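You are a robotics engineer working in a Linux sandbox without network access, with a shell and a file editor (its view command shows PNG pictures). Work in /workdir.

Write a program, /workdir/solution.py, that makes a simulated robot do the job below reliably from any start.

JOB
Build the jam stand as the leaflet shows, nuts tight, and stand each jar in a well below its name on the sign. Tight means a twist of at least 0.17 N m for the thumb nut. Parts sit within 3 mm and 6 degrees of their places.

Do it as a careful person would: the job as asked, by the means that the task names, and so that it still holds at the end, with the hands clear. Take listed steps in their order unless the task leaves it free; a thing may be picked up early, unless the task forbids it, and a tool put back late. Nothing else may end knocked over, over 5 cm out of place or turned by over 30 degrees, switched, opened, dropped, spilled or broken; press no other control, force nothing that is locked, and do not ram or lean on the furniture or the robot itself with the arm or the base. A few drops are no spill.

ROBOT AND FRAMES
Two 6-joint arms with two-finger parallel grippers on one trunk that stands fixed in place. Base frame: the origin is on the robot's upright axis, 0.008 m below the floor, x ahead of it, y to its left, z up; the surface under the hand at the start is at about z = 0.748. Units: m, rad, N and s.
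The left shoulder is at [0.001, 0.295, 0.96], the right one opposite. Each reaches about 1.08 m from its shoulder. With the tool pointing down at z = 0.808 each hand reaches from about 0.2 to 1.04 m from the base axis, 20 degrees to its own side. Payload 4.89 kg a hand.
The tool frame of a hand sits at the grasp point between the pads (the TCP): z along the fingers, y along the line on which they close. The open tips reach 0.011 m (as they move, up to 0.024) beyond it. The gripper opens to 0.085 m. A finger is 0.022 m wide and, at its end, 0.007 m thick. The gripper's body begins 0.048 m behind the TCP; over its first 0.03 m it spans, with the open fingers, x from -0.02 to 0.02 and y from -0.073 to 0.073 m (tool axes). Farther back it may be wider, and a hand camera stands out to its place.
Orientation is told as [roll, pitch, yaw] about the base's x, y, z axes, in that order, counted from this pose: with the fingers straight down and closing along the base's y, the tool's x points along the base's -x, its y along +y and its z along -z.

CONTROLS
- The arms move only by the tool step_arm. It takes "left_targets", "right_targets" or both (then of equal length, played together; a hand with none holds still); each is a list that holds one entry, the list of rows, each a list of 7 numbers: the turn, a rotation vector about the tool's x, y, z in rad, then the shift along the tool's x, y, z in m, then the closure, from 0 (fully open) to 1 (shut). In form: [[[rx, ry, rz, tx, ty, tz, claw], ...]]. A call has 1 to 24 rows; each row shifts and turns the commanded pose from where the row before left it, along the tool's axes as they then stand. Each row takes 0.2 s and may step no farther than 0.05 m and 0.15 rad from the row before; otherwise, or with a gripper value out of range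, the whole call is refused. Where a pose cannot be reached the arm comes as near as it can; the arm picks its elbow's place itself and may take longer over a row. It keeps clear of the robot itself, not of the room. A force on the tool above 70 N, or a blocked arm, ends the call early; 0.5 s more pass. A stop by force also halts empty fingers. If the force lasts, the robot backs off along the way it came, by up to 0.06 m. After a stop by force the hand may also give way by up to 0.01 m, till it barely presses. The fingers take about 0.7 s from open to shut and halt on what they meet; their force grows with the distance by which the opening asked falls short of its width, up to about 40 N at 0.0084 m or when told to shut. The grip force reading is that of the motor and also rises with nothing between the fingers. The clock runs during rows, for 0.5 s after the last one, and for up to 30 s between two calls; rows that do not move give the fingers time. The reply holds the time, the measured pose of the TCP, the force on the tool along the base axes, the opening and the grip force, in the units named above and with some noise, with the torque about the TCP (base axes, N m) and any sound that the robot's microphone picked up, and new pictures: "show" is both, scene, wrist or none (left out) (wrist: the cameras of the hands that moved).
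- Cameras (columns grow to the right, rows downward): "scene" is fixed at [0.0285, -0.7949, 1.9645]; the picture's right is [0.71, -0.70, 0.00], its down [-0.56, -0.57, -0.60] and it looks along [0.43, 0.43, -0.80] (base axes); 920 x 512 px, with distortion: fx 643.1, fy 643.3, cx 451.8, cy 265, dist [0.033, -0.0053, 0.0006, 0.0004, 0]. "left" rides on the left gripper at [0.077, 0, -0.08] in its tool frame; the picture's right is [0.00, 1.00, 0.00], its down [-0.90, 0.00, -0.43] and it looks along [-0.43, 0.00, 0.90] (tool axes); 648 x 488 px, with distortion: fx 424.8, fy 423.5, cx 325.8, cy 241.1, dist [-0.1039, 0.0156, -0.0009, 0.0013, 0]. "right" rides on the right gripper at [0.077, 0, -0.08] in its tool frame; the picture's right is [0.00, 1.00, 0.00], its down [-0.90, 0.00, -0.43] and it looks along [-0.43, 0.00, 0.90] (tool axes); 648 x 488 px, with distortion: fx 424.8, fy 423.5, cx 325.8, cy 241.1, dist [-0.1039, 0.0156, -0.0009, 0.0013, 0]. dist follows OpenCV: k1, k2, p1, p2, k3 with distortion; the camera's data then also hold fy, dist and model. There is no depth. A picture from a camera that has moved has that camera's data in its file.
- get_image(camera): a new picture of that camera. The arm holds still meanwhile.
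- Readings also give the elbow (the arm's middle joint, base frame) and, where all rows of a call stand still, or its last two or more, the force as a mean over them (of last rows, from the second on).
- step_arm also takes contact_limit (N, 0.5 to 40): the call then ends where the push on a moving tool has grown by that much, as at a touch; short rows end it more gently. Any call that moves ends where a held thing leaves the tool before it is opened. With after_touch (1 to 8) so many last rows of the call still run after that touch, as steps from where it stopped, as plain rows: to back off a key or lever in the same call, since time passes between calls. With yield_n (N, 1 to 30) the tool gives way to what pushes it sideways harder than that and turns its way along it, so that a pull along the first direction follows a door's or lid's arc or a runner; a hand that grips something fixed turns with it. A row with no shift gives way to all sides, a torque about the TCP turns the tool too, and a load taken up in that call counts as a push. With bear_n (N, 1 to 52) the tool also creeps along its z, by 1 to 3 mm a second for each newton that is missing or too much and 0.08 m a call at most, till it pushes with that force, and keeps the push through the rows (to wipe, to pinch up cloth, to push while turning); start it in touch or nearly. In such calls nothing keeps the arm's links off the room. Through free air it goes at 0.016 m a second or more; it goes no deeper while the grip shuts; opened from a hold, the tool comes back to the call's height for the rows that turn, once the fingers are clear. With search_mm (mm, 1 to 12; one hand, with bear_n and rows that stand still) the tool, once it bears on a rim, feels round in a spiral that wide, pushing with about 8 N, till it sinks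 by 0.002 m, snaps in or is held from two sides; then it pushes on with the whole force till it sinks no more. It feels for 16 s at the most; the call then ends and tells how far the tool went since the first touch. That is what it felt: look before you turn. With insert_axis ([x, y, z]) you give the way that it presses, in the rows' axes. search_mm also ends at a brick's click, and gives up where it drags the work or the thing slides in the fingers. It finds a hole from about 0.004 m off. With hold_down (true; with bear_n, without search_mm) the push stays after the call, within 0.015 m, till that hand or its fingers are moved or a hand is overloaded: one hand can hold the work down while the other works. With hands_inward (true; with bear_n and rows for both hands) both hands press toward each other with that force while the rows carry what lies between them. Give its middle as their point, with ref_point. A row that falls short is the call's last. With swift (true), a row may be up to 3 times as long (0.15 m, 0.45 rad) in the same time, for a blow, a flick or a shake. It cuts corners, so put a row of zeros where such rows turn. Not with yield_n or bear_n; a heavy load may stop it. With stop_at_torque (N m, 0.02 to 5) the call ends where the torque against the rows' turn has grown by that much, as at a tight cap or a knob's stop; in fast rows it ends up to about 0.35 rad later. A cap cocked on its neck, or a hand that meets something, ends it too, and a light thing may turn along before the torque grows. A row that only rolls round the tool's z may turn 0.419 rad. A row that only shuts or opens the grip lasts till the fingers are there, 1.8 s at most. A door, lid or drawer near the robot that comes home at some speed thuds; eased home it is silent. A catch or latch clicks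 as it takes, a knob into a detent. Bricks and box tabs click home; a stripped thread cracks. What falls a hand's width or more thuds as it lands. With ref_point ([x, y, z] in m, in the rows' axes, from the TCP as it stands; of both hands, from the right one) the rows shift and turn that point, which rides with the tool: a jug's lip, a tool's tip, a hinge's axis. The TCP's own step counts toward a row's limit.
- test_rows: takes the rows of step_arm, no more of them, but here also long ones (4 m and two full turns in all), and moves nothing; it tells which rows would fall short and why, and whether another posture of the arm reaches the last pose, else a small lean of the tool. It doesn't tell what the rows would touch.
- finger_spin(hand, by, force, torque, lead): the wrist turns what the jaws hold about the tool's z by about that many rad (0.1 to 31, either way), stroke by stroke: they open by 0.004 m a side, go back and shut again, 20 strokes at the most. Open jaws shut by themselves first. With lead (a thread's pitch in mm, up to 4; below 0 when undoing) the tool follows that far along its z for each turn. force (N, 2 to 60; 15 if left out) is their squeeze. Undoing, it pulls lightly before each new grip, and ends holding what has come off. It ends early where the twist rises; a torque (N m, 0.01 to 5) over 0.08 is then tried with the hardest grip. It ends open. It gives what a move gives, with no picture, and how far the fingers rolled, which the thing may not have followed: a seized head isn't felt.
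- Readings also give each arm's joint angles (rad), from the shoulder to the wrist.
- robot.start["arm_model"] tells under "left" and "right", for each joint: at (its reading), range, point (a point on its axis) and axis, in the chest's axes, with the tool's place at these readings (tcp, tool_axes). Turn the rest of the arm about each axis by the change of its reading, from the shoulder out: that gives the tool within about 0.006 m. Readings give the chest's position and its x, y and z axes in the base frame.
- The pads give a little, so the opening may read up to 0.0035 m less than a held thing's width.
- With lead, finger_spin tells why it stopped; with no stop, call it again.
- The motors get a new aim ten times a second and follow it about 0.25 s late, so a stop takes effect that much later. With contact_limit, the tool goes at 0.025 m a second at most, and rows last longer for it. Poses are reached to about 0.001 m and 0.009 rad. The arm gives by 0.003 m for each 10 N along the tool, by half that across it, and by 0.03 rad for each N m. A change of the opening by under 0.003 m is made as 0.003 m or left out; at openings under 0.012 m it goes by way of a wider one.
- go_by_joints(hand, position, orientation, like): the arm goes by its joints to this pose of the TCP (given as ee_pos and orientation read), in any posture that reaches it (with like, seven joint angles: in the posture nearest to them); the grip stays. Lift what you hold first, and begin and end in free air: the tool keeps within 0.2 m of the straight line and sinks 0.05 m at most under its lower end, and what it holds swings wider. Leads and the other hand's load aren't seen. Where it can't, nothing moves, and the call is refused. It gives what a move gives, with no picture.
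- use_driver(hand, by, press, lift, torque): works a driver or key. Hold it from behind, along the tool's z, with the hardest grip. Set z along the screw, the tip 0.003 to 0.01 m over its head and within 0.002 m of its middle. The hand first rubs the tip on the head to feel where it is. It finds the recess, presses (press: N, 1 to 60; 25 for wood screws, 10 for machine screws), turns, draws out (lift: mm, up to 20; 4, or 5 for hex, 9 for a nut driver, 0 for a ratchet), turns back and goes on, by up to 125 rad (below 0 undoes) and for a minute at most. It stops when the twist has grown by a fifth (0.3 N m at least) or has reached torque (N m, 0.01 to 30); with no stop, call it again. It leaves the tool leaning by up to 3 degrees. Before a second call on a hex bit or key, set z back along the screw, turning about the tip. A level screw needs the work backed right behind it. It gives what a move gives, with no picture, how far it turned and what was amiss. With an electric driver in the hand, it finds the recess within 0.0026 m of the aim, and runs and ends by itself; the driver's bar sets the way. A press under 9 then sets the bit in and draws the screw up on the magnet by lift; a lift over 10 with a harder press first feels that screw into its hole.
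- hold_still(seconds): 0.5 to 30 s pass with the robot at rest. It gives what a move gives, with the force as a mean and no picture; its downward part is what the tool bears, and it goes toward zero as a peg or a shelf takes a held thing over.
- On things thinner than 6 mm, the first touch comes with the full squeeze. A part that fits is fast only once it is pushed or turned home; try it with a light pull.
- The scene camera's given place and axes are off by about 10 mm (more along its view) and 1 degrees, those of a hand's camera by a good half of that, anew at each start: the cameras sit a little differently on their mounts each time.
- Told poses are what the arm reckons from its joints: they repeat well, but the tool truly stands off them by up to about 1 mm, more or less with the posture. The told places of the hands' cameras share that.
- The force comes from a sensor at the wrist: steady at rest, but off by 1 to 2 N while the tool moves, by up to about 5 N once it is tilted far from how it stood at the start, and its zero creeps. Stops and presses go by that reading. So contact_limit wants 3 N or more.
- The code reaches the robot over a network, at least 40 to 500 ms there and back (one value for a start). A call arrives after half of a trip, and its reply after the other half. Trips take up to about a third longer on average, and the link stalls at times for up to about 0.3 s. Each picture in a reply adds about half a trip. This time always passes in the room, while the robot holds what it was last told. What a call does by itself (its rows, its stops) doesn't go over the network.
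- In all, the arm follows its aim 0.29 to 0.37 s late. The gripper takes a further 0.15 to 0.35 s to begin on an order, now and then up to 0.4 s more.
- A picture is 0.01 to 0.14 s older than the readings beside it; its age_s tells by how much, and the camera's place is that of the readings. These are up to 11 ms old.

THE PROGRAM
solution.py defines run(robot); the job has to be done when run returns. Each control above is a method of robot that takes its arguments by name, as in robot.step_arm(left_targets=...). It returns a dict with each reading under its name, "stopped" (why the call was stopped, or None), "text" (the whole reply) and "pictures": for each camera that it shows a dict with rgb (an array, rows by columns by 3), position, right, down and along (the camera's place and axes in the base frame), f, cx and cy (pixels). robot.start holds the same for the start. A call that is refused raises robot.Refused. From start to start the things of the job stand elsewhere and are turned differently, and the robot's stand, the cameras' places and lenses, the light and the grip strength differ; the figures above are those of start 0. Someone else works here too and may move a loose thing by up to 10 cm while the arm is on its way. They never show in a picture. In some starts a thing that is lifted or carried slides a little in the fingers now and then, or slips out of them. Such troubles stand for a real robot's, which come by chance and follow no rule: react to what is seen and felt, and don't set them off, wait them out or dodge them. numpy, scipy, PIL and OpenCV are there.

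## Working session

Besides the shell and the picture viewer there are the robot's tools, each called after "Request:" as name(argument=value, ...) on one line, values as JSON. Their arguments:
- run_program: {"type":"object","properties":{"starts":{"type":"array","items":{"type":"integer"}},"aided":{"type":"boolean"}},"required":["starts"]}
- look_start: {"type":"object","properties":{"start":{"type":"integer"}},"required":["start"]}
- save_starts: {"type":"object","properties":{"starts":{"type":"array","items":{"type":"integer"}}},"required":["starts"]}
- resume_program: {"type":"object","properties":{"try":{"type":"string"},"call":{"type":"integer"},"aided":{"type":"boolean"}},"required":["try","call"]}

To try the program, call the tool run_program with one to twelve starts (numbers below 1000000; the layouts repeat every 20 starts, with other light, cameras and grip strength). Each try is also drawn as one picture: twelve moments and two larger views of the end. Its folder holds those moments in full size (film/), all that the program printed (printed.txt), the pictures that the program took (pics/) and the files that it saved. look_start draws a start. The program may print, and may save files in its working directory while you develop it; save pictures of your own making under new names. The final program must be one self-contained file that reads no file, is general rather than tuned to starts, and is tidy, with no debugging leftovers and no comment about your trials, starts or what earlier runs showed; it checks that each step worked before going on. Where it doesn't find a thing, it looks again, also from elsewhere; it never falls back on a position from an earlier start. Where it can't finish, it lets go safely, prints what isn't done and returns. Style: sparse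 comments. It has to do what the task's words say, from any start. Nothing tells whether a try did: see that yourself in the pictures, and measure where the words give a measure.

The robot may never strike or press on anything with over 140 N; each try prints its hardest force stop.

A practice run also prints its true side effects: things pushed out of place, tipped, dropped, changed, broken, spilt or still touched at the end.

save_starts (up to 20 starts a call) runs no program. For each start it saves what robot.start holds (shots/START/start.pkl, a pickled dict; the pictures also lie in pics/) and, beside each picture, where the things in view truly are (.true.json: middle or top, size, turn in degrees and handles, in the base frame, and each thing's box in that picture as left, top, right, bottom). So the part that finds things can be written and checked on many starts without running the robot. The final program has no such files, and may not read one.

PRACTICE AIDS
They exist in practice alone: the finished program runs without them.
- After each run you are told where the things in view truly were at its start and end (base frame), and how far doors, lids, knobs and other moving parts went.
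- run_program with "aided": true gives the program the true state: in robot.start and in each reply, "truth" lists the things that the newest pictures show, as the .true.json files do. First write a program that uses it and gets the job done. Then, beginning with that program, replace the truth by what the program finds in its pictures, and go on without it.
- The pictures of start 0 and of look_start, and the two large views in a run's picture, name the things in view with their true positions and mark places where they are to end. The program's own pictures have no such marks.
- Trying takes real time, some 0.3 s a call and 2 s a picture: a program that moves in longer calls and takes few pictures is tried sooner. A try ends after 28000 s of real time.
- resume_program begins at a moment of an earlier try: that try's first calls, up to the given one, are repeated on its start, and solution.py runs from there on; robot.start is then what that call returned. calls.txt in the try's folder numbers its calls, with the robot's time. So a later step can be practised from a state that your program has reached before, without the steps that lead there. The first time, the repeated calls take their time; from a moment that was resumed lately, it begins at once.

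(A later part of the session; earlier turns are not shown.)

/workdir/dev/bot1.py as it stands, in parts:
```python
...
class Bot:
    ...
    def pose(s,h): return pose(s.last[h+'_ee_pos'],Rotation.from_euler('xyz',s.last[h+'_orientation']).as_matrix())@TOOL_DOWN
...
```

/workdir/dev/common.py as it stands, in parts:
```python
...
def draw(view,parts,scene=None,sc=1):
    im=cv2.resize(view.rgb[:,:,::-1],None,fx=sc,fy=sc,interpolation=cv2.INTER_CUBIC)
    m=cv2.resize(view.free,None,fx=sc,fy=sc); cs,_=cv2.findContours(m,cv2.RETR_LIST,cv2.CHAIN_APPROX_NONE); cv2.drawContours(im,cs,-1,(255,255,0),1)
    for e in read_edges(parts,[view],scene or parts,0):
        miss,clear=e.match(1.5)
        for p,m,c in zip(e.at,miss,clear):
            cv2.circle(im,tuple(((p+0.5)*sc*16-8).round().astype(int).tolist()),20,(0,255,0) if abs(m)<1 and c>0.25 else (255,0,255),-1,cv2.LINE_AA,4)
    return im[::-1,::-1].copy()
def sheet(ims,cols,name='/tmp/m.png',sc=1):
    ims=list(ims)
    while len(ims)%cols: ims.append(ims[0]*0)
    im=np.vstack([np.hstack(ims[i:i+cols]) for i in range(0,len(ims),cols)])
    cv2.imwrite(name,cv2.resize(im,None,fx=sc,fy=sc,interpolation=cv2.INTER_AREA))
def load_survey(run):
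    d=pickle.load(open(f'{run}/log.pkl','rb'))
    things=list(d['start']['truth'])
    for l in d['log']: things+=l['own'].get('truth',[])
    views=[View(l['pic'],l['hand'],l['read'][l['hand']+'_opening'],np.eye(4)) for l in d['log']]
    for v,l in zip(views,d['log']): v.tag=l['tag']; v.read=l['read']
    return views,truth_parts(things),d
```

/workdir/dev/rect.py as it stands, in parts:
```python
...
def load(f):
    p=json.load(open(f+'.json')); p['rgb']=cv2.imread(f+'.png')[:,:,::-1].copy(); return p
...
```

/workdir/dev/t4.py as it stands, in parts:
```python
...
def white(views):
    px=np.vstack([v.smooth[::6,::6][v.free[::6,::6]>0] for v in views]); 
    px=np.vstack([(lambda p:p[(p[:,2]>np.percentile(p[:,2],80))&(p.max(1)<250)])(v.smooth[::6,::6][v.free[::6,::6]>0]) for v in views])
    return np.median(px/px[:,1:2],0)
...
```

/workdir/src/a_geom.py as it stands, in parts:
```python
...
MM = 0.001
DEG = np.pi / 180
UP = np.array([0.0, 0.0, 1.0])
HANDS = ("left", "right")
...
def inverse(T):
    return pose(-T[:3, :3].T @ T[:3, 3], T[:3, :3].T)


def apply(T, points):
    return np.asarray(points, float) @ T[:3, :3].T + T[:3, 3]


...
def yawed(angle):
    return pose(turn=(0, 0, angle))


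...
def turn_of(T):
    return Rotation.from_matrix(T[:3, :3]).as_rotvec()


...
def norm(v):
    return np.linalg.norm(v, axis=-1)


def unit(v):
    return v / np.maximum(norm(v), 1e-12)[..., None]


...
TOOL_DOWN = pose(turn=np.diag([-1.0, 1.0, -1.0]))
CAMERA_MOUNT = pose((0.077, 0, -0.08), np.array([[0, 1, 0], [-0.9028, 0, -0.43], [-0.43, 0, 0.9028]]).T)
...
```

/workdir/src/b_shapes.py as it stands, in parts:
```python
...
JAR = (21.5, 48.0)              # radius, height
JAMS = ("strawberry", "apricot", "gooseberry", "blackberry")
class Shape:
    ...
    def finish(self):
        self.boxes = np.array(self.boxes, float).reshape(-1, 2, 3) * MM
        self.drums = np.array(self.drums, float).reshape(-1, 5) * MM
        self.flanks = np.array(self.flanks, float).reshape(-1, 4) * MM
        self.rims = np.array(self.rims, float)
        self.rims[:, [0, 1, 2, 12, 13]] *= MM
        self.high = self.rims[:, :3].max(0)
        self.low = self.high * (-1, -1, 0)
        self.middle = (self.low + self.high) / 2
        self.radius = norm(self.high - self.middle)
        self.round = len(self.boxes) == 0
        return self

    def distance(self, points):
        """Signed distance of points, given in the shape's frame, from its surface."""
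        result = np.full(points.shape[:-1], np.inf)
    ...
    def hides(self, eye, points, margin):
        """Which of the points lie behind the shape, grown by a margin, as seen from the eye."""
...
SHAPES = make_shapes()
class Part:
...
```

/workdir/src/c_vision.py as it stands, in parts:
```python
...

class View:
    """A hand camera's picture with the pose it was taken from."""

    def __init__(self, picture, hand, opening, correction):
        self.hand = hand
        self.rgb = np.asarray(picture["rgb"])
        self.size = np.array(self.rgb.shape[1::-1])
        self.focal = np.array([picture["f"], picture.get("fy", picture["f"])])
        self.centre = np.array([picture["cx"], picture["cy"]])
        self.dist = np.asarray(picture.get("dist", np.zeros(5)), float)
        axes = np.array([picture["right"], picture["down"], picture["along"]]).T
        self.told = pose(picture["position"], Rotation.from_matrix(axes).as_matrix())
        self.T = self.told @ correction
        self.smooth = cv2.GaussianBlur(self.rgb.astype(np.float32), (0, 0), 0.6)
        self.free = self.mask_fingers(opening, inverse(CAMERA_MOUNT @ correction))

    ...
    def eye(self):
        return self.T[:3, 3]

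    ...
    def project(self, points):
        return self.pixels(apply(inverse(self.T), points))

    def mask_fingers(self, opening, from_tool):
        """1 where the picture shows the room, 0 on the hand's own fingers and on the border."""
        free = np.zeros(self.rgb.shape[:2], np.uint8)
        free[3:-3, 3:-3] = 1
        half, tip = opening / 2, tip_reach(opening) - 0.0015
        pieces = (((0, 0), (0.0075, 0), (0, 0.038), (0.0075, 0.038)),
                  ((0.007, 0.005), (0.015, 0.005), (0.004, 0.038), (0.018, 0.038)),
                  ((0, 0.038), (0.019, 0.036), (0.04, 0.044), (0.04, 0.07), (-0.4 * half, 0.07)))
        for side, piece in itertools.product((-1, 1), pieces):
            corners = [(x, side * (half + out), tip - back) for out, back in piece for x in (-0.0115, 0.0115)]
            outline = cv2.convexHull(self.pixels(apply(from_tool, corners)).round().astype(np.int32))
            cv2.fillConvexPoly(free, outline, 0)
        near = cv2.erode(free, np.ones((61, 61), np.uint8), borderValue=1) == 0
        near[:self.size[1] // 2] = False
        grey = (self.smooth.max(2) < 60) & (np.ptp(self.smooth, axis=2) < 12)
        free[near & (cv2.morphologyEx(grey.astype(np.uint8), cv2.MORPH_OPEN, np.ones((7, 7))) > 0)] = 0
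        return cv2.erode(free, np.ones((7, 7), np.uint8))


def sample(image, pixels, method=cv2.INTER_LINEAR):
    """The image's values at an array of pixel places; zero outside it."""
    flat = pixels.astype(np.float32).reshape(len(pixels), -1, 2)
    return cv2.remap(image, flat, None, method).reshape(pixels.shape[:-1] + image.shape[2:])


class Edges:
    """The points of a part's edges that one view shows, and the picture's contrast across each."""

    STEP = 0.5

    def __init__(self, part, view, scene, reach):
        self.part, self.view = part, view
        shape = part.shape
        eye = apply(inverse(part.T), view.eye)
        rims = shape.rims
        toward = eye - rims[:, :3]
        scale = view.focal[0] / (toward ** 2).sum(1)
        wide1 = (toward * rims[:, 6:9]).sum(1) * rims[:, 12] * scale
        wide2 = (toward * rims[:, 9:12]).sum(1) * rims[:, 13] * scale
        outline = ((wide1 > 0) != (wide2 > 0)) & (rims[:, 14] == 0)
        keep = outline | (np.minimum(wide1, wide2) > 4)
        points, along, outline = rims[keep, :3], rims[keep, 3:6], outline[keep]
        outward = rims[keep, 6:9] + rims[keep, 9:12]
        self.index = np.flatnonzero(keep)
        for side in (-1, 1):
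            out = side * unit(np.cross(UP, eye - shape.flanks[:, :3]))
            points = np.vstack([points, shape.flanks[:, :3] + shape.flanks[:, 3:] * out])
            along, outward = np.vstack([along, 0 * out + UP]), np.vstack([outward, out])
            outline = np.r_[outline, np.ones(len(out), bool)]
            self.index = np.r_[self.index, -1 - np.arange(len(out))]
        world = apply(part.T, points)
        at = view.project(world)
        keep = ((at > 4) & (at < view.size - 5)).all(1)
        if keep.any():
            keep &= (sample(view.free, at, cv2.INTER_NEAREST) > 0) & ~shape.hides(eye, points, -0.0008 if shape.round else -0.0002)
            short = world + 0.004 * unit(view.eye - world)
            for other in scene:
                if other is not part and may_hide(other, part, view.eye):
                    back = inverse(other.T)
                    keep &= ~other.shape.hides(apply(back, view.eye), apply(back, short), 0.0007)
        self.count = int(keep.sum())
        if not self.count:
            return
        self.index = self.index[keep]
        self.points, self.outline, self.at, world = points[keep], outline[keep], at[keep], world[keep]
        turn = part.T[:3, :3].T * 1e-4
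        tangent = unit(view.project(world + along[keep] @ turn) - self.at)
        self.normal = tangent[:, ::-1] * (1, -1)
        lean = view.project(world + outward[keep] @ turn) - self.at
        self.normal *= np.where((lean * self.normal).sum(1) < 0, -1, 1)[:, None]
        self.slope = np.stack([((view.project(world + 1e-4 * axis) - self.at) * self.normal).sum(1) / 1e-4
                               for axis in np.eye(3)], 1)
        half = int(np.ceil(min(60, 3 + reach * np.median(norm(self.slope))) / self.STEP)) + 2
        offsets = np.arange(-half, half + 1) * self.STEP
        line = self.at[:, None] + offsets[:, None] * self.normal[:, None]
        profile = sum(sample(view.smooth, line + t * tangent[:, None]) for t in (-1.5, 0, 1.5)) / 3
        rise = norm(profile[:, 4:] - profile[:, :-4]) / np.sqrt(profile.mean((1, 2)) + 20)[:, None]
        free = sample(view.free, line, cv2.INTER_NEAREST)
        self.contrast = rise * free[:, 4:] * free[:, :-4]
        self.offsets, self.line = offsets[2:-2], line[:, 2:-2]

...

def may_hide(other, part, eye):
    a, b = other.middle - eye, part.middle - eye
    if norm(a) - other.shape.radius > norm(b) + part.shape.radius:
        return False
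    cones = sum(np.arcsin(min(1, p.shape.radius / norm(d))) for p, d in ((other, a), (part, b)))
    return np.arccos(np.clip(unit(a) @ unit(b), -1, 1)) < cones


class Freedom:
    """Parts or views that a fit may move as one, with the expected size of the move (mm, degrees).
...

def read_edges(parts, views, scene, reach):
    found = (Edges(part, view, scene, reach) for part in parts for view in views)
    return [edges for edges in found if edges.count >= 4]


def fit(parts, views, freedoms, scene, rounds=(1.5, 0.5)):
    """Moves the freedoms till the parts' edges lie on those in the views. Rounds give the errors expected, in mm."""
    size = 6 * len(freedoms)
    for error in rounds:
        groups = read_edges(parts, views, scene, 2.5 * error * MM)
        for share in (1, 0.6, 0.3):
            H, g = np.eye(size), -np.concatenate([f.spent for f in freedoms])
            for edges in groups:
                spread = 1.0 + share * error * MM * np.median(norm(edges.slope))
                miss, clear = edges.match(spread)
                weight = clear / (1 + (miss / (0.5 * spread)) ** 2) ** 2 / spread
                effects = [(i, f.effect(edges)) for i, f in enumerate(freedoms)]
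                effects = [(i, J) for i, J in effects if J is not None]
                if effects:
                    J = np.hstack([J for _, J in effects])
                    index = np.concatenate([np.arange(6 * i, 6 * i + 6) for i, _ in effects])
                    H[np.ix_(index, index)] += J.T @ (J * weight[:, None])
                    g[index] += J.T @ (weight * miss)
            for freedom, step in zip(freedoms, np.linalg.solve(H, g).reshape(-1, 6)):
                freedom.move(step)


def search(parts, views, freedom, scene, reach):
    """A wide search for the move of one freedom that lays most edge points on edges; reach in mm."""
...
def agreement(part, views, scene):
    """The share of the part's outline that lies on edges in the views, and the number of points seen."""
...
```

View /workdir/start0/pics/000_scene.png

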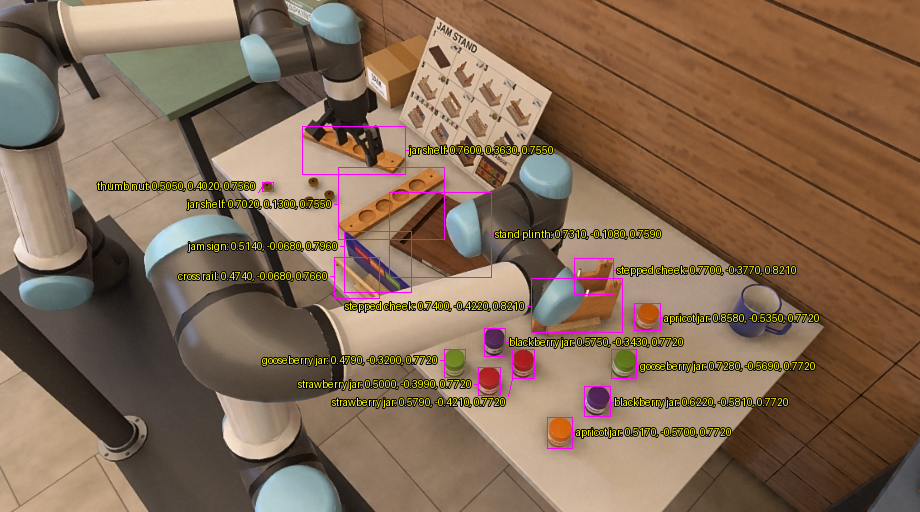

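```bash
cd /workdir && cat > dev/t5.py <<'E'
exec(open('dev/common.py').read())
run=sys.argv[1]
views,_,_=load_survey(run)
sheet([v.rgb[::-1,::-1,::-1] for v in [views[i] for i in (6,8,10,7,9,11,4,2,0,5,3,1)]],6,sc=0.5)
E
python dev/t5.py runs/008_start24; cat shots/0/*scene*.true.json 2>/dev/null | head -c 300; ls shots/0 shots/0/pics; python - <<'E'
import json,glob
for f in glob.glob('/workdir/shots/0/pics/*scene*.true.json'):
    d=json.load(open(f))
    for t in (d if isinstance(d,list) else d['things']): print(t)
E
```

```text
shots/0:
pics
start.pkl

shots/0/pics:
000_left.json
000_left.png
000_left.true.json
000_right.json
000_right.png
000_right.true.json
000_scene.json
000_scene.png
000_scene.true.json
{'name': 'stand plinth', 'centre': [0.731, -0.108, 0.759], 'size': [0.32, 0.2, 0.02], 'yaw': -80.0, 'tilt': 0, 'foot_top_z': [0.749, 0.769], 'box': [389, 192, 491, 277]}
{'name': 'stepped cheek', 'centre': [0.74, -0.422, 0.821], 'size': [0.012, 0.18, 0.135], 'yaw': -123.0, 'tilt': 0, 'foot_top_z': [0.753, 0.888], 'box': [531, 278, 622, 332]}
{'name': 'stepped cheek', 'centre': [0.77, -0.377, 0.821], 'size': [0.012, 0.18, 0.135], 'yaw': -123.0, 'tilt': 0, 'foot_top_z': [0.753, 0.888], 'box': [574, 258, 613, 294]}
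{'name': 'cross rail', 'centre': [0.474, -0.068, 0.766], 'size': [0.288, 0.008, 0.026], 'yaw': -91.0, 'tilt': 0, 'foot_top_z': [0.753, 0.779], 'box': [334, 257, 379, 298]}
{'name': 'jam sign', 'centre': [0.514, -0.068, 0.796], 'size': [0.288, 0.008, 0.085], 'yaw': -91.0, 'tilt': 0, 'foot_top_z': [0.753, 0.838], 'box': [344, 231, 411, 292]}
{'name': 'jar shelf', 'centre': [0.702, 0.13, 0.755], 'size': [0.3, 0.058, 0.014], 'yaw': -3.0, 'tilt': 0, 'foot_top_z': [0.748, 0.762], 'box': [338, 167, 444, 239]}
{'name': 'jar shelf', 'centre': [0.76, 0.363, 0.755], 'size': [0.3, 0.058, 0.014], 'yaw': 106.0, 'tilt': 0, 'foot_top_z': [0.748, 0.762], 'box': [302, 126, 405, 174]}
{'name': 'gooseberry jar', 'centre': [0.479, -0.32, 0.772], 'size': [0.043, 0.043, 0.048], 'yaw': 98.0, 'tilt': 0, 'foot_top_z': [0.748, 0.796], 'box': [444, 349, 465, 377]}
{'name': 'apricot jar', 'centre': [0.517, -0.57, 0.772], 'size': [0.043, 0.043, 0.048], 'yaw': 154.0, 'tilt': 0, 'foot_top_z': [0.748, 0.796], 'box': [547, 417, 572, 448]}
{'name': 'strawberry jar', 'centre': [0.5, -0.399, 0.772], 'size': [0.043, 0.043, 0.048], 'yaw': -168.0, 'tilt': 0, 'foot_top_z': [0.748, 0.796], 'box': [478, 367, 500, 395]}
{'name': 'blackberry jar', 'centre': [0.575, -0.343, 0.772], 'size': [0.043, 0.043, 0.048], 'yaw': 24.0, 'tilt': 0, 'foot_top_z': [0.748, 0.796], 'box': [484, 328, 505, 356]}
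{'name': 'blackberry jar', 'centre': [0.622, -0.581, 0.772], 'size': [0.043, 0.043, 0.048], 'yaw': -113.0, 'tilt': 0, 'foot_top_z': [0.748, 0.796], 'box': [584, 386, 610, 416]}
{'name': 'strawberry jar', 'centre': [0.579, -0.421, 0.772], 'size': [0.043, 0.043, 0.048], 'yaw': -55.0, 'tilt': 0, 'foot_top_z': [0.748, 0.796], 'box': [512, 349, 534, 378]}
{'name': 'apricot jar', 'centre': [0.858, -0.535, 0.772], 'size': [0.043, 0.043, 0.048], 'yaw': 174.0, 'tilt': 0, 'foot_top_z': [0.748, 0.796], 'box': [634, 303, 660, 330]}
{'name': 'gooseberry jar', 'centre': [0.728, -0.569, 0.772], 'size': [0.043, 0.043, 0.048], 'yaw': 174.0, 'tilt': 0, 'foot_top_z': [0.748, 0.796], 'box': [611, 349, 636, 378]}
{'name': 'thumb nut', 'centre': [0.505, 0.402, 0.756], 'size': [0.025, 0.025, 0.016], 'yaw': 73.0, 'tilt': 0, 'foot_top_z': [0.748, 0.764], 'box': [262, 182, 273, 191]}
```

View /tmp/m.png

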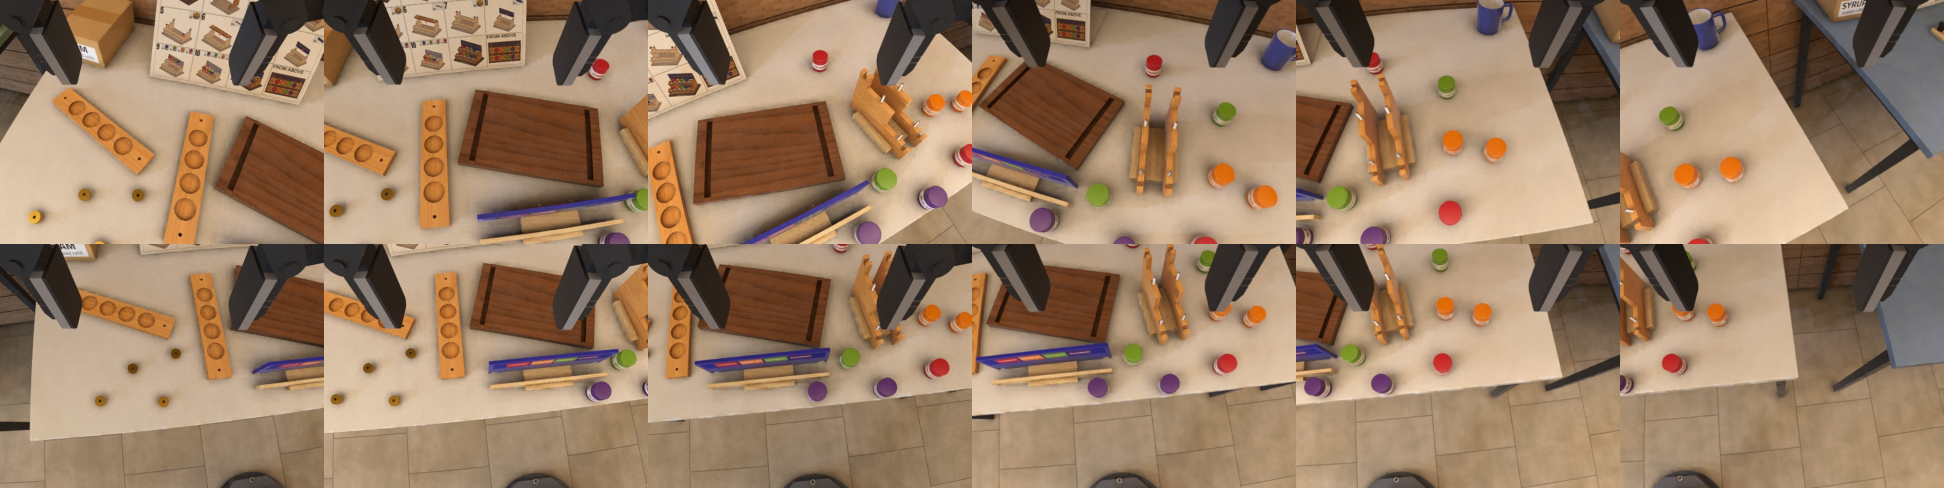

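```bash
cd /workdir && cat > dev/t5.py <<'E'
exec(open('dev/common.py').read())
for run in sorted(glob.glob('runs/008_start*'))[:6]:
    views,_,_=load_survey(run); Ts,ps=pickle.load(open(run+'/cal.pkl','rb')); parts=[Part(k,T) for k,T in ps]
    pl=[p for p in parts if p.kind=='plinth'][0]
    for h in HANDS:
        o=[]
        for v,T in zip(views,Ts):
            v.T=T
            if v.hand!=h: continue
            at=v.project(apply(pl.T,[(x,y,0.02) for x in np.linspace(-.08,0,5) for y in np.linspace(-.05,.05,5)])); ok=sample(v.free,at,0)>0
            o.append('%d/%d'%(np.percentile(v.smooth.min(2)[v.free>0],92), np.median(sample(v.smooth,at)[ok,0]) if ok.sum()>10 else 0))
        print(run[-7:],h,*o)
E
python dev/t5.py; python - <<'E'
import json,glob,numpy as np
for s in range(20):
    L={}
    for f in glob.glob(f'/workdir/shots/{s}/pics/*.true.json'):
        d=json.load(open(f))
        for t in (d if isinstance(d,list) else d['things']): L[(t['name'],tuple(t['centre']))]=t
    f=lambda n:' '.join('(%.2f %.2f %d)'%(*t['centre'][:2],(t['yaw']+90+180)%360-180) for t in L.values() if t['name']==n)
    print(s,'P',f('stand plinth'),'C',f('stepped cheek'),'S',f('jam sign'),'Sh',f('jar shelf'))
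E
```

```text
_start1 left 171/102 156/0 160/0 168/0 154/0 166/98 148/106 158/103 157/100 152/92
_start1 right 150/106 142/103 162/100 164/100 139/97 133/94 142/137 148/107 144/108 133/97
start10 left 197/130 210/128 203/119 221/137 186/120 192/135 184/155 186/122 176/124 189/137
start10 right 168/0 184/0 196/128 188/125 202/0 192/0 184/160 174/121 164/119 174/129
start13 left 145/92 152/94 161/0 160/0 139/93 145/99 129/106 149/97 137/91 142/93
start13 right 132/0 143/94 138/93 129/93 124/91 132/0 132/107 140/98 126/89 119/85
start14 left 182/115 170/109 155/0 169/0 197/117 155/96 171/140 153/101 161/110 169/108
start14 right 147/0 165/0 165/102 160/105 169/106 174/0 162/127 158/102 138/96 164/109
start17 left 230/141 242/138 233/0 228/0 231/132 207/133 199/151 216/136 211/131 239/143
start17 right 164/0 171/110 169/107 159/118 157/0 171/0 161/127 160/104 147/101 154/111
start19 left 178/116 179/115 198/0 173/0 183/0 171/120 167/132 161/113 164/114 168/111
start19 right 187/0 188/128 186/122 165/126 169/138 166/0 163/156 173/126 151/114 156/126
0 P (0.73 -0.11 10) C (0.74 -0.42 -33) (0.77 -0.38 -33) S (0.51 -0.07 -1) Sh (0.70 0.13 87) (0.76 0.36 -164)
1 P (0.82 -0.19 -15) C (0.79 -0.49 6) (0.79 -0.44 6) S (0.64 -0.15 -18) Sh (0.79 0.06 82) (0.81 0.14 84)
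2 P (0.85 -0.01 -1) C (0.88 -0.30 3) (0.88 -0.25 3) S (0.68 -0.01 9) Sh (0.77 0.20 91) (0.87 0.32 85)
3 P (0.74 -0.02 0) C (0.77 -0.28 0) (0.77 -0.22 0) S (0.58 0.00 5) Sh (0.69 0.21 86) (0.67 0.33 89)
4 P (0.84 0.16 170) C (0.81 -0.15 15) (0.80 -0.10 15) S (0.67 0.14 6) Sh (0.78 0.39 97) (0.81 0.63 -19)
5 P (0.83 -0.19 -9) C (0.86 -0.50 2) (0.85 -0.44 2) S (0.67 -0.18 1) Sh (0.78 0.06 84) (0.74 0.15 86)
6 P (0.78 0.06 4) C (0.91 -0.21 31) (0.88 -0.17 31) S (0.60 0.08 1) Sh (0.65 0.53 75) (0.72 0.39 100)
7 P (0.74 -0.08 -9) C (0.80 -0.35 -6) (0.81 -0.30 -6) S (0.56 -0.07 -1) Sh (0.73 0.15 86) (0.64 0.24 88)
8 P (0.74 0.15 10) C (0.81 -0.10 10) (0.80 -0.05 10) S (0.56 0.14 8) Sh (0.64 0.38 98) (0.65 0.47 97)
9 P (0.85 0.01 1) C (0.90 -0.27 -5) (0.91 -0.22 -5) S (0.69 0.02 3) Sh (0.78 0.23 90) (0.77 0.33 89)
10 P (0.82 0.17 0) C (0.95 -0.12 15) (0.93 -0.06 15) S (0.65 0.16 11) Sh (0.72 0.40 96) (0.74 0.48 96)
11 P (0.73 -0.16 -2) C (0.72 -0.44 -19) (0.74 -0.39 -19) S (0.54 -0.12 2) Sh (0.67 0.07 83) (0.75 0.18 83)
12 P (0.84 0.09 5) C (0.82 -0.22 16) (0.80 -0.17 16) S (0.66 0.10 -5) Sh (0.79 0.32 85) (0.75 0.42 91)
13 P (0.70 -0.02 -1) C (0.71 -0.30 13) (0.69 -0.25 13) S (0.53 -0.09 4) Sh (0.60 0.20 96) (0.61 0.29 90)
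14 P (0.85 -0.03 -5) C (0.92 -0.34 7) (0.91 -0.29 7) S (0.70 -0.04 -3) Sh (0.81 0.23 107) (0.88 0.48 93)
15 P (0.78 -0.06 1) C (0.76 -0.35 0) (0.76 -0.29 0) S (0.60 -0.03 8) Sh (0.71 0.18 85) (0.75 0.27 88)
16 P (0.75 -0.04 -3) C (0.75 -0.31 -2) (0.75 -0.26 -2) S (0.61 -0.04 2) Sh (0.73 0.18 92) (0.77 0.32 85)
17 P (0.70 0.09 -1) C (0.77 -0.20 17) (0.75 -0.15 17) S (0.54 0.03 2) Sh (0.61 0.30 91) (0.51 0.52 -170)
18 P (0.81 0.08 -5) C (0.84 -0.19 5) (0.84 -0.14 5) S (0.65 0.08 0) Sh (0.74 0.30 93) (0.85 0.54 -3)
19 P (0.70 -0.09 -16) C (0.63 -0.36 -12) (0.64 -0.31 -12) S (0.53 -0.05 -13) Sh (0.68 0.13 83) (0.71 0.24 83)
```

```bash
cd /workdir && python - <<'E'
import re
s=open('src/c_vision.py').read()
s=s.replace('''class View:
    """A hand camera's picture with the pose it was taken from."""

    def __init__(self, picture, hand, opening, correction):
        self.hand = hand
''','''COLOURS = dict(  # ranges of hue, saturation and value, with the table taken as white
    walnut=((12, 29), (0.36, 0.78), (0.10, 0.72)),
    beech=((24, 37), (0.42, 0.74), (0.50, 1.40)),
    pine=((29, 55), (0.15, 0.42), (0.66, 1.50)),
    blue=((-135, -106), (0.28, 1.1), (0.08, 1.2)),
    brass=((33.5, 54), (0.55, 1.1), (0.20, 1.8)),
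    strawberry=((-16, 8), (0.42, 1.1), (0.25, 1.6)),
    apricot=((19, 34), (0.73, 1.1), (0.65, 1.7)),
    gooseberry=((65, 105), (0.33, 1.1), (0.20, 1.4)),
    blackberry=((-104, -65), (0.26, 1.1), (0.08, 1.2)))


class Camera:
    """What is known of a hand camera: its told mount, how it truly sits on it, and its reading of the table."""

    def __init__(self, mount):
        self.mount, self.correction, self.white = mount, np.eye(4), np.full(3, 170.0)

    def balance(self, views):
        pixels = [view.smooth[::6, ::6][view.free[::6, ::6] > 0] for view in views]
        self.white = np.median(np.vstack([p[p[:, 2] >= np.percentile(p[:, 2], 84)] for p in pixels]), 0)


def told_pose(picture):
    axes = np.array([picture["right"], picture["down"], picture["along"]]).T
    return pose(picture["position"], Rotation.from_matrix(axes).as_matrix())


class View:
    """A hand camera's picture with the pose it was taken from."""

    def __init__(self, picture, camera, opening):
        self.camera, self.tints = camera, {}
''')
s=s.replace('''        axes = np.array([picture["right"], picture["down"], picture["along"]]).T
        self.told = pose(picture["position"], Rotation.from_matrix(axes).as_matrix())
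        self.T = self.told @ correction
''','''        self.told = told_pose(picture)
        self.T = self.told @ camera.correction
''')
s=s.replace("inverse(CAMERA_MOUNT @ correction))","inverse(camera.mount @ camera.correction))")
s=s.replace('''    def mask_fingers(self''','''    def hsv(self):
        hsv = cv2.cvtColor(self.smooth / self.camera.white.astype(np.float32), cv2.COLOR_RGB2HSV)
        hsv[..., 0] = (hsv[..., 0] + 180) % 360 - 180
        return hsv

    def tint(self, colour):
        """How well each pixel matches a colour, from 0 to 255."""
        if colour not in self.tints:
            low, high = np.array(COLOURS[colour], np.float32).T
            hsv = self.hsv()
            inside = np.minimum(hsv - low, high - hsv) / np.float32([4, 0.08, 0.14])
            self.tints[colour] = (255 * np.clip(0.5 + inside.min(2), 0, 1)).astype(np.uint8)
        return self.tints[colour]

    def mask_fingers(self''')
s=s.replace('''    """The points of a part's edges that one view shows, and the picture's contrast across each."""
''','''    """The points of a part's edges that one view shows, and the picture's contrast across each.
    By colour, only the outline counts, and only the step from the part's own colour to another."""
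''')
s=s.replace("def __init__(self, part, view, scene, reach):","def __init__(self, part, view, scene, reach, by_colour):")
s=s.replace('''        keep = outline | (np.minimum(wide1, wide2) > 4)
''','''        keep = outline & (rims[:, 13] < 1) if by_colour else outline | (np.minimum(wide1, wide2) > 4)
''')
s=s.replace('''        profile = sum(sample(view.smooth, line + t * tangent[:, None]) for t in (-1.5, 0, 1.5)) / 3
        rise = norm(profile[:, 4:] - profile[:, :-4]) / np.sqrt(profile.mean((1, 2)) + 20)[:, None]
''','''        image = view.tint(shape.colour) if by_colour else view.smooth
        profile = np.mean([sample(image, line + t * tangent[:, None]) for t in (-1.5, 0, 1.5)], 0)
        if by_colour:
            rise = np.maximum(-ndimage.gaussian_filter1d(profile, 4, axis=1, order=1)[:, 2:-2] / 12, 0.001)
        else:
            rise = norm(profile[:, 4:] - profile[:, :-4]) / np.sqrt(profile.mean((1, 2)) + 20)[:, None]
''')
s=s.replace('''def read_edges(parts, views, scene, reach):
    found = (Edges(part, view, scene, reach) for''','''def read_edges(parts, views, scene, reach, by_colour=False):
    found = (Edges(part, view, scene, reach, by_colour) for''')
s=s.replace("def fit(parts, views, freedoms, scene, rounds=(1.5, 0.5)):","def fit(parts, views, freedoms, scene, rounds=(1.5, 0.5), by_colour=False):")
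s=s.replace("2.5 * error * MM)","2.5 * error * MM, by_colour)")
open('src/c_vision.py','w').write(s)
s=open('dev/common.py').read()
s=s.replace('''    views=[View(l['pic'],l['hand'],l['read'][l['hand']+'_opening'],np.eye(4)) for l in d['log']]
    for v,l in zip(views,d['log']): v.tag=l['tag']; v.read=l['read']''','''    st=d['start']
    cams={h:Camera(inverse(pose(st[h+'_ee_pos'],Rotation.from_euler('xyz',st[h+'_orientation']).as_matrix())@TOOL_DOWN)@told_pose(st['pictures'][h])) for h in HANDS}
    views=[View(l['pic'],cams[l['hand']],l['read'][l['hand']+'_opening']) for l in d['log']]
    for v,l in zip(views,d['log']): v.tag=l['tag']; v.read=l['read']; v.hand=l['hand']
    for h in HANDS: cams[h].balance([v for v in views if v.hand==h and v.tag=='survey'])''')
open('dev/common.py','w').write(s)
E
cat > dev/t5.py <<'E'
exec(open('dev/common.py').read())
PAL=dict(walnut=(20,50,110),beech=(90,170,230),pine=(200,255,255),blue=(255,60,0),brass=(0,255,255),strawberry=(0,0,255),apricot=(0,120,255),gooseberry=(0,220,0),blackberry=(200,0,160))
def lab(v):
    t=np.array([v.tint(c) for c in PAL]); return (np.array(list(PAL.values()))[t.argmax(0)]*(t.max(0)[...,None]/255)).astype('u1')[::-1,::-1]
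ims=[]
for run in sys.argv[1:]:
    views,_,_=load_survey(run)
    ims+=[lab(views[i]) for i in (8,9,2,3)]
sheet(ims,4,sc=0.6)
E
python dev/t5.py runs/008_start24 runs/008_start17 runs/008_start13
```

```text
(no output)
```

View /tmp/m.png

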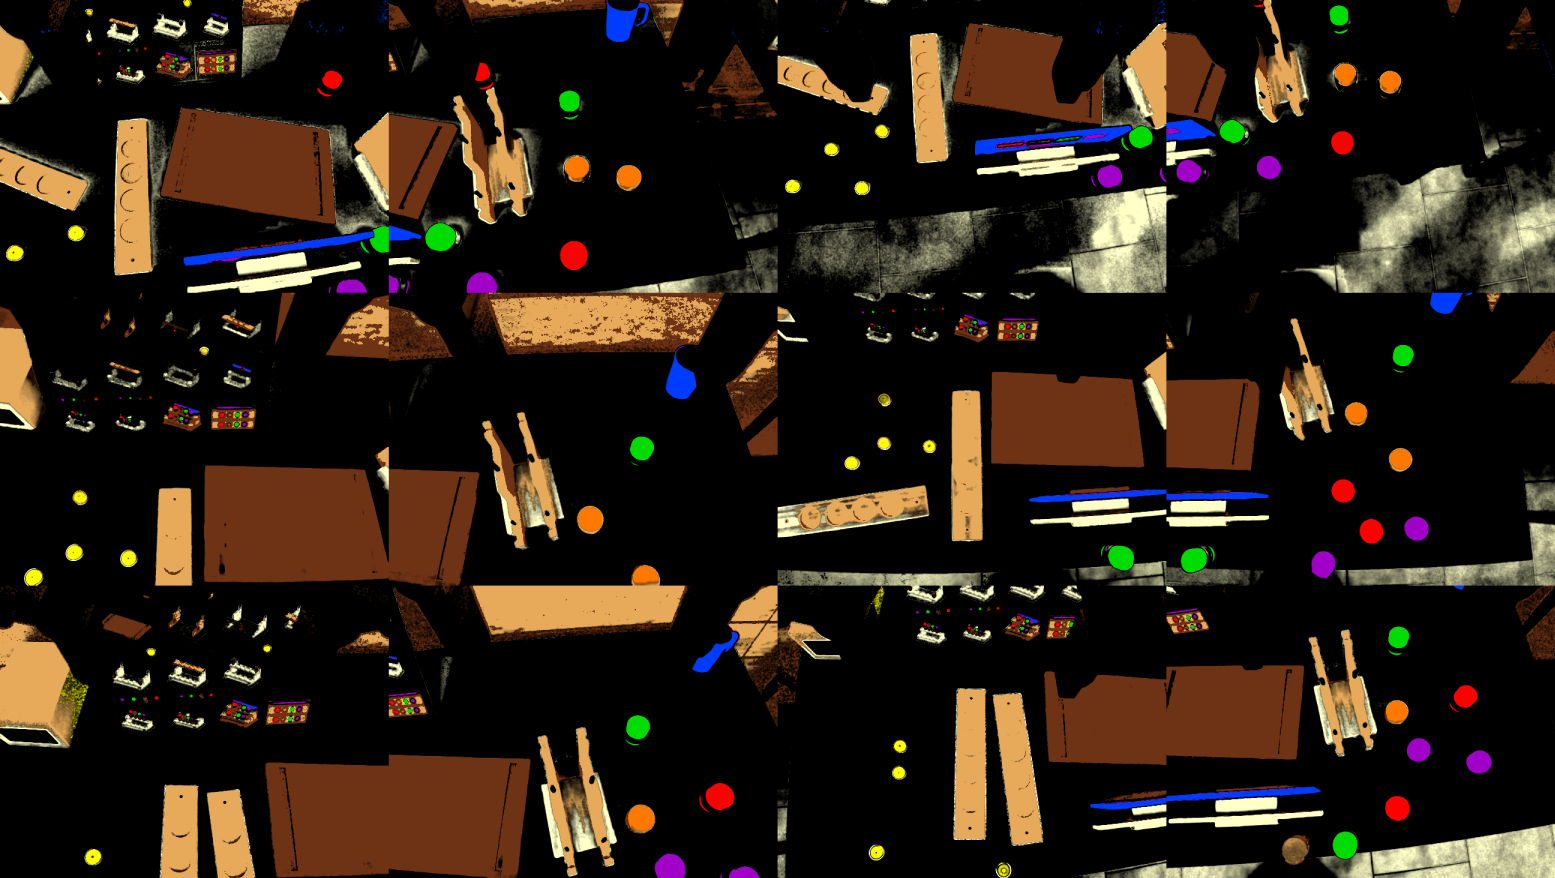

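```bash
cd /workdir && python - <<'E'
s=open('src/c_vision.py').read()
s=s.replace("walnut=((12, 29), (0.36, 0.78), (0.10, 0.72))","walnut=((10, 30), (0.25, 0.82), (0.08, 0.76))")
s=s.replace("beech=((24, 37), (0.42, 0.74), (0.50, 1.40))","beech=((22, 38), (0.33, 0.76), (0.42, 1.50))")
s=s.replace("apricot=((19, 34), (0.73, 1.1), (0.65, 1.7))","apricot=((18, 35), (0.60, 1.1), (0.70, 1.7))")
s=s.replace("brass=((33.5, 54), (0.55, 1.1)","brass=((33.5, 58), (0.5, 1.1)")
open('src/c_vision.py','w').write(s)
s=open('src/b_shapes.py').read()
s=s.replace('''        self.round = len(self.boxes) == 0
''','''        self.round = len(self.boxes) == 0
        spots = np.random.default_rng(0).uniform(self.low, self.high, (4000, 3))
        lid = JAR[1] * MM - 0.009 if self.colour in JAMS else 0
        self.core = spots[(self.distance(spots) < -0.002) & (spots[:, 2] > lid)][:120]
''')
open('src/b_shapes.py','w').write(s)
E
cat > src/d_find.py <<'E'


# ---------------------------------------------------------------- finding parts

CELL = 0.003
TABLE_AREA = np.array([(0.3, -0.85), (1.25, 0.9)])
UPRIGHT = np.eye(4)
LEVELS = dict(plinth=(10,), cheek=(45, 92, 128), rail=(26,), sign=(50, 78), shelf=(8,), nut=(10,))


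def grid(area, z, cell=CELL):
    x, y = (np.arange(low, high, cell) for low, high in area.T)
    return np.stack(np.broadcast_arrays(x[:, None], y, z), -1)


def occupancy(views, images, points):
    """For each point the mean of the images, over the views that show it, and the number of those."""
    total, count = np.zeros((2,) + points.shape[:-1], np.float32)
    for view, image in zip(views, images):
        at = view.project(points)
        seen = sample(view.free, at, cv2.INTER_NEAREST)
        total += seen * sample(image, at)
        count += seen
    return (total / 255 + 0.03) / (count + 0.1), count


def guesses(kind, views, area, floor, rest, number):
    """The likeliest poses of a part that rests on a floor, from level cuts through its colour in the views."""
    shape = SHAPES[kind]
    images = [view.tint(shape.colour) for view in views]
    levels = MM * np.array(LEVELS.get(kind, (43,))) if rest is UPRIGHT else apply(rest, [shape.middle])[:, 2]
    cuts = [occupancy(views, images, grid(area, floor + z))[0] ** 2 for z in levels]
    half = CELL * np.ceil((shape.radius + 0.02) / CELL)
    patch = np.array([(-half, -half), (half + 1e-6, half + 1e-6)])
    steps = 1 if shape.round and rest is UPRIGHT else 2 * int(np.pi * shape.radius / 0.006)
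    yaws = np.linspace(-np.pi / 2, 1.5 * np.pi, steps, endpoint=False)
    if rest is UPRIGHT and kind != "cheek":
        yaws = yaws[:(steps + 1) // 2]
    best, best_yaw = np.zeros((2,) + cuts[0].shape, np.float32)
    for yaw in yaws:
        score = 0
        for z, cut in zip(levels, cuts):
            distance = Part(kind, yawed(yaw) @ rest).distance(grid(patch, z))
            inside, ring = distance < 0, (distance > 0.006) & (distance < 0.016)
            score += cv2.filter2D(cut, -1, inside / inside.sum() - 0.7 * ring / ring.sum()) / len(cuts)
        best_yaw[score > best] = yaw
        best = np.maximum(best, score)
    places, parts = grid(area, floor), []
    while len(parts) < number and best.max() > 0.12:
        index = np.unravel_index(best.argmax(), best.shape)
        parts.append(Part(kind, pose(places[index]) @ yawed(best_yaw[index]) @ rest))
        best[parts[-1].distance(places + levels[0] * UP) < 0.008] = 0
    return parts


def resting(parts, shift, rise, turn):
    """The freedom of parts that slide and turn on a level surface."""
    return Freedom(parts, (shift, shift, rise), (0, 0, turn), pose(parts[0].middle))


def colour_share(part, views, scene):
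    """The share of the part's inside that shows its colour in the views."""
    points, values = apply(part.T, part.shape.core), [np.zeros(1)]
    for view in views:
        at = view.project(points)
        seen = (sample(view.free, at, cv2.INTER_NEAREST) > 0) & ~hidden(points, part, view, scene)
        values.append(sample(view.tint(part.shape.colour), at)[seen] / 255)
    return np.concatenate(values).mean()


def evidence(part, views, scene):
    """How well the views bear out that the part is where it is thought to be, from 0 to 1."""
    share, count = agreement(part, views, scene)
    return share * min(1, count / 16) * min(1, colour_share(part, views, scene) / 0.7)


def overlaps(a, b):
    return max((p.distance(apply(q.T, q.shape.core)) < 0).mean() for p, q in ((a, b), (b, a))) > 0.1


def find(kind, number, views, scene, floor, area=TABLE_AREA, rest=UPRIGHT, least=0.5):
    """Up to so many parts of a kind that are not yet in the scene."""
    taken = [other for other in scene if "rack" not in other.kind and "rack" not in kind]
    rated = []
    for part in guesses(kind, views, area, floor, rest, 2 * number + 6):
        if not any(overlaps(part, other) for other in taken):
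            search([part], views, resting([part], 3, 2, 2), scene, 10)
            fit([part], views, [resting([part], 3, 2, 2)], scene)
            rated.append((evidence(part, views, scene), part))
    found = []
    for score, part in sorted(rated, key=lambda pair: -pair[0]):
        part.score = score
        if score > least and len(found) < number and not any(overlaps(part, other) for other in taken + found):
            found.append(part)
    find.scores = [round(s, 2) for s, _ in rated]
    return found


def calibrate(parts, views, rounds, error=3, by_colour=False):
    """Fits the parts' places together with the way the cameras sit on their mounts."""
    cameras = {view.camera: view for view in views}
    mounts = [Freedom([view for view in views if view.camera is camera], (5, 5, 10), 0.7) for camera in cameras]
    fit(parts, views, mounts + [resting([part], error, error, error / 2) for part in parts], parts, rounds, by_colour)
    for camera, view in cameras.items():
        camera.correction = inverse(view.told) @ view.T
E
cat > dev/t6.py <<'E'
exec(open('dev/common.py').read())
def err(views,Ts):
    o=[]
    for v,T in zip(views,Ts):
        P=apply(T,[(x,y,0.5) for x in(-.25,0,.25) for y in(-.2,0,.1)]); o.append(norm(v.project(P)-v.pixels(apply(inverse(T),P))).max())
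    return round(max(o),1)
for run in sys.argv[1:]:
    views,_,_=load_survey(run); Ts,ps=pickle.load(open(run+'/cal.pkl','rb')); ref=[Part(k,T) for k,T in ps]
    Ts=[T for v,T in zip(views,Ts) if v.tag=='survey']; views=[v for v in views if v.tag=='survey']
    t=time.time(); o=[run[-7:],len(views),err(views,Ts)]
    scene=guesses('plinth',views,TABLE_AREA,0.745,UPRIGHT,1)
    calibrate(scene,views,(16,8,4,2),15,True); o+=[err(views,Ts)]
    calibrate(scene,views,(2,1)); o+=[err(views,Ts)]
    sc={}
    for stage in ([('shelf',2)]+[(j,2) for j in JAMS if j!='apricot'],[('cheek',2),('sign',1),('rail',1),('apricot',2),('nut',4)]):
        for k,n in stage:
            f=find(k,n,views,scene,scene[0].T[2,3],least=0.3); scene+=f; sc[k]=sorted(find.scores,reverse=True)[n-1:n+1]
            if len(f)<n: o+=['MISSING',k]
        calibrate(scene,views,(2,1,0.5)); o+=[err(views,Ts)]
    e=[(round(min([norm(p.middle-r.middle) for p in scene if p.kind==r.kind]+[1])/MM,1),r.kind) for r in ref]
    print(*o,'t %.0f'%(time.time()-t),'worst',*max(e),' '.join(k[:5]+' '+'/'.join(map(str,v)) for k,v in sc.items()),flush=True)
    pickle.dump(([v.T for v in views],[(p.kind,p.T) for p in scene]),open(run+'/found.pkl','wb'))
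E
python dev/t6.py runs/008_start{24,17,13} 
```

```text
Traceback (most recent call last):
  File "/workdir/dev/t6.py", line 17, in <module>
    f=find(k,n,views,scene,scene[0].T[2,3],least=0.3); scene+=f; sc[k]=sorted(find.scores,reverse=True)[n-1:n+1]
  File "src/d_find.py", line 89, in find
    rated.append((evidence(part, views, scene), part))
                  ~~~~~~~~^^^^^^^^^^^^^^^^^^^^
  File "src/d_find.py", line 74, in evidence
    return share * min(1, count / 16) * min(1, colour_share(part, views, scene) / 0.7)
                                               ~~~~~~~~~~~~^^^^^^^^^^^^^^^^^^^^
  File "src/d_find.py", line 66, in colour_share
    seen = (sample(view.free, at, cv2.INTER_NEAREST) > 0) & ~hidden(points, part, view, scene)
                                                             ^^^^^^
NameError: name 'hidden' is not defined
```

```bash
cd /workdir && python - <<'E'
s=open('src/c_vision.py').read()
s=s.replace('''            keep &= (sample(view.free, at, cv2.INTER_NEAREST) > 0) & ~shape.hides(eye, points, -0.0008 if shape.round else -0.0002)
            short = world + 0.004 * unit(view.eye - world)
            for other in scene:
                if other is not part and may_hide(other, part, view.eye):
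                    back = inverse(other.T)
                    keep &= ~other.shape.hides(apply(back, view.eye), apply(back, short), 0.0007)
''','''            keep &= sample(view.free, at, cv2.INTER_NEAREST) > 0
            keep &= ~shape.hides(eye, points, -0.0008 if shape.round else -0.0002)
            keep &= ~hidden(world + 0.004 * unit(view.eye - world), part, view, scene)
''')
s=s.replace('''def may_hide(other''','''def hidden(points, part, view, scene):
    """Which of a part's points the other parts hide from a view."""
    result = np.zeros(len(points), bool)
    for other in scene:
        if other is not part and may_hide(other, part, view.eye):
            back = inverse(other.T)
            result |= other.shape.hides(apply(back, view.eye), apply(back, points), 0.0007)
    return result


def may_hide(other''')
open('src/c_vision.py','w').write(s)
E
python dev/t6.py runs/008_start{24,17,13}
```

```text
start24 12 7.9 4.1 2.3 1.5 MISSING rail 1.4 t 23 worst 1000.0 rail shelf 0.95/0.43 straw 0.92/0.07 goose 0.95/0.11 black 0.95 cheek 0.82/0.71 sign 0.92/0.27 rail  apric 0.95/0.63 nut 0.99/0.19
start17 12 11.9 9.3 9.5 9.3 MISSING rail 7.8 t 21 worst 1000.0 rail shelf 0.78/0.35 straw 0.78/0.15 goose 0.6 black 0.78 cheek 0.49/0.45 sign 0.85/0.41 rail  apric 0.68/0.27 nut 0.81
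start13 12 18.5 5.8 2.1 1.6 MISSING rail 1.5 t 22 worst 1000.0 rail shelf 0.98/0.45 straw 0.96 goose 0.94 black 0.94 cheek 0.88/0.57 sign 0.93/0.44 rail  apric 0.95/0.31 nut 0.95/0.31src/d_find.py:45: RuntimeWarning: invalid value encountered in divide
  score += cv2.filter2D(cut, -1, inside / inside.sum() - 0.7 * ring / ring.sum()) / len(cuts)
```

```bash
cd /workdir && sed -i 's/rail=(26,)/rail=(23,)/' src/d_find.py && cat > dev/t5.py <<'E'
exec(open('dev/common.py').read())
run=sys.argv[1]
views,_,_=load_survey(run); Ts,ps=pickle.load(open(run+'/cal.pkl','rb'))
cc=lambda v,T:np.r_[(inverse(v.told)@T)[:3,3]/MM,turn_of(inverse(v.told)@T)/DEG]
print([cc(v,T) for v,T in zip(views[:2],Ts)],[T[:3,3]/MM for k,T in ps if k=='plinth'])
views=views[:12]
scene=guesses('plinth',views,TABLE_AREA,0.745,UPRIGHT,1)
for r,bc in ((16,1),(8,1),(4,1),(2,1),(2,0),(1,0)):
    calibrate(scene,views,(r,),15,bc); print([cc(v,v.T) for v in views[:2]],scene[0].T[:3,3]/MM)
sheet([draw(views[i],scene) for i in (0,2,4,8,10,3,5,7,9)],3,sc=0.8)
E
python dev/t5.py runs/008_start17
```

```text
[array([-3.15, -2.8 ,  2.45,  0.23, -0.78, -0.48]), array([8.32, 3.17, 1.72, 0.24, 0.45, 0.13])] [array([701.56,  88.81, 731.  ])]
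[array([ 1.1 , -3.38,  1.89, -0.07, -0.68, -0.48]), array([-0.61,  0.33, -5.27, -0.09, -0.16,  0.41])] [704.97  93.2  731.42]
[array([ 0.67, -4.04,  3.14, -0.13, -0.81, -0.47]), array([ 1.78, -1.87, -2.85, -0.32, -0.22,  0.41])] [705.17  91.58 730.14]
[array([ 0.63, -4.93,  3.23, -0.24, -0.79, -0.46]), array([ 2.94, -3.84, -1.17, -0.57, -0.13,  0.39])] [705.45  91.66 729.71]
[array([ 0.76, -6.35,  3.1 , -0.39, -0.74, -0.45]), array([ 2.72, -4.57,  0.68, -0.7 ,  0.16,  0.33])] [705.64  92.17 729.32]
[array([ 0.2 , -2.66, -0.99,  0.08, -0.74, -0.47]), array([ 1.66, -3.35, -3.16, -0.49,  0.28,  0.31])] [702.48  92.25 734.8 ]
[array([ 1.03, -1.84, -2.52,  0.13, -0.75, -0.47]), array([ 0.38, -1.63, -4.01, -0.37,  0.42,  0.23])] [702.4   93.05 736.57]
```

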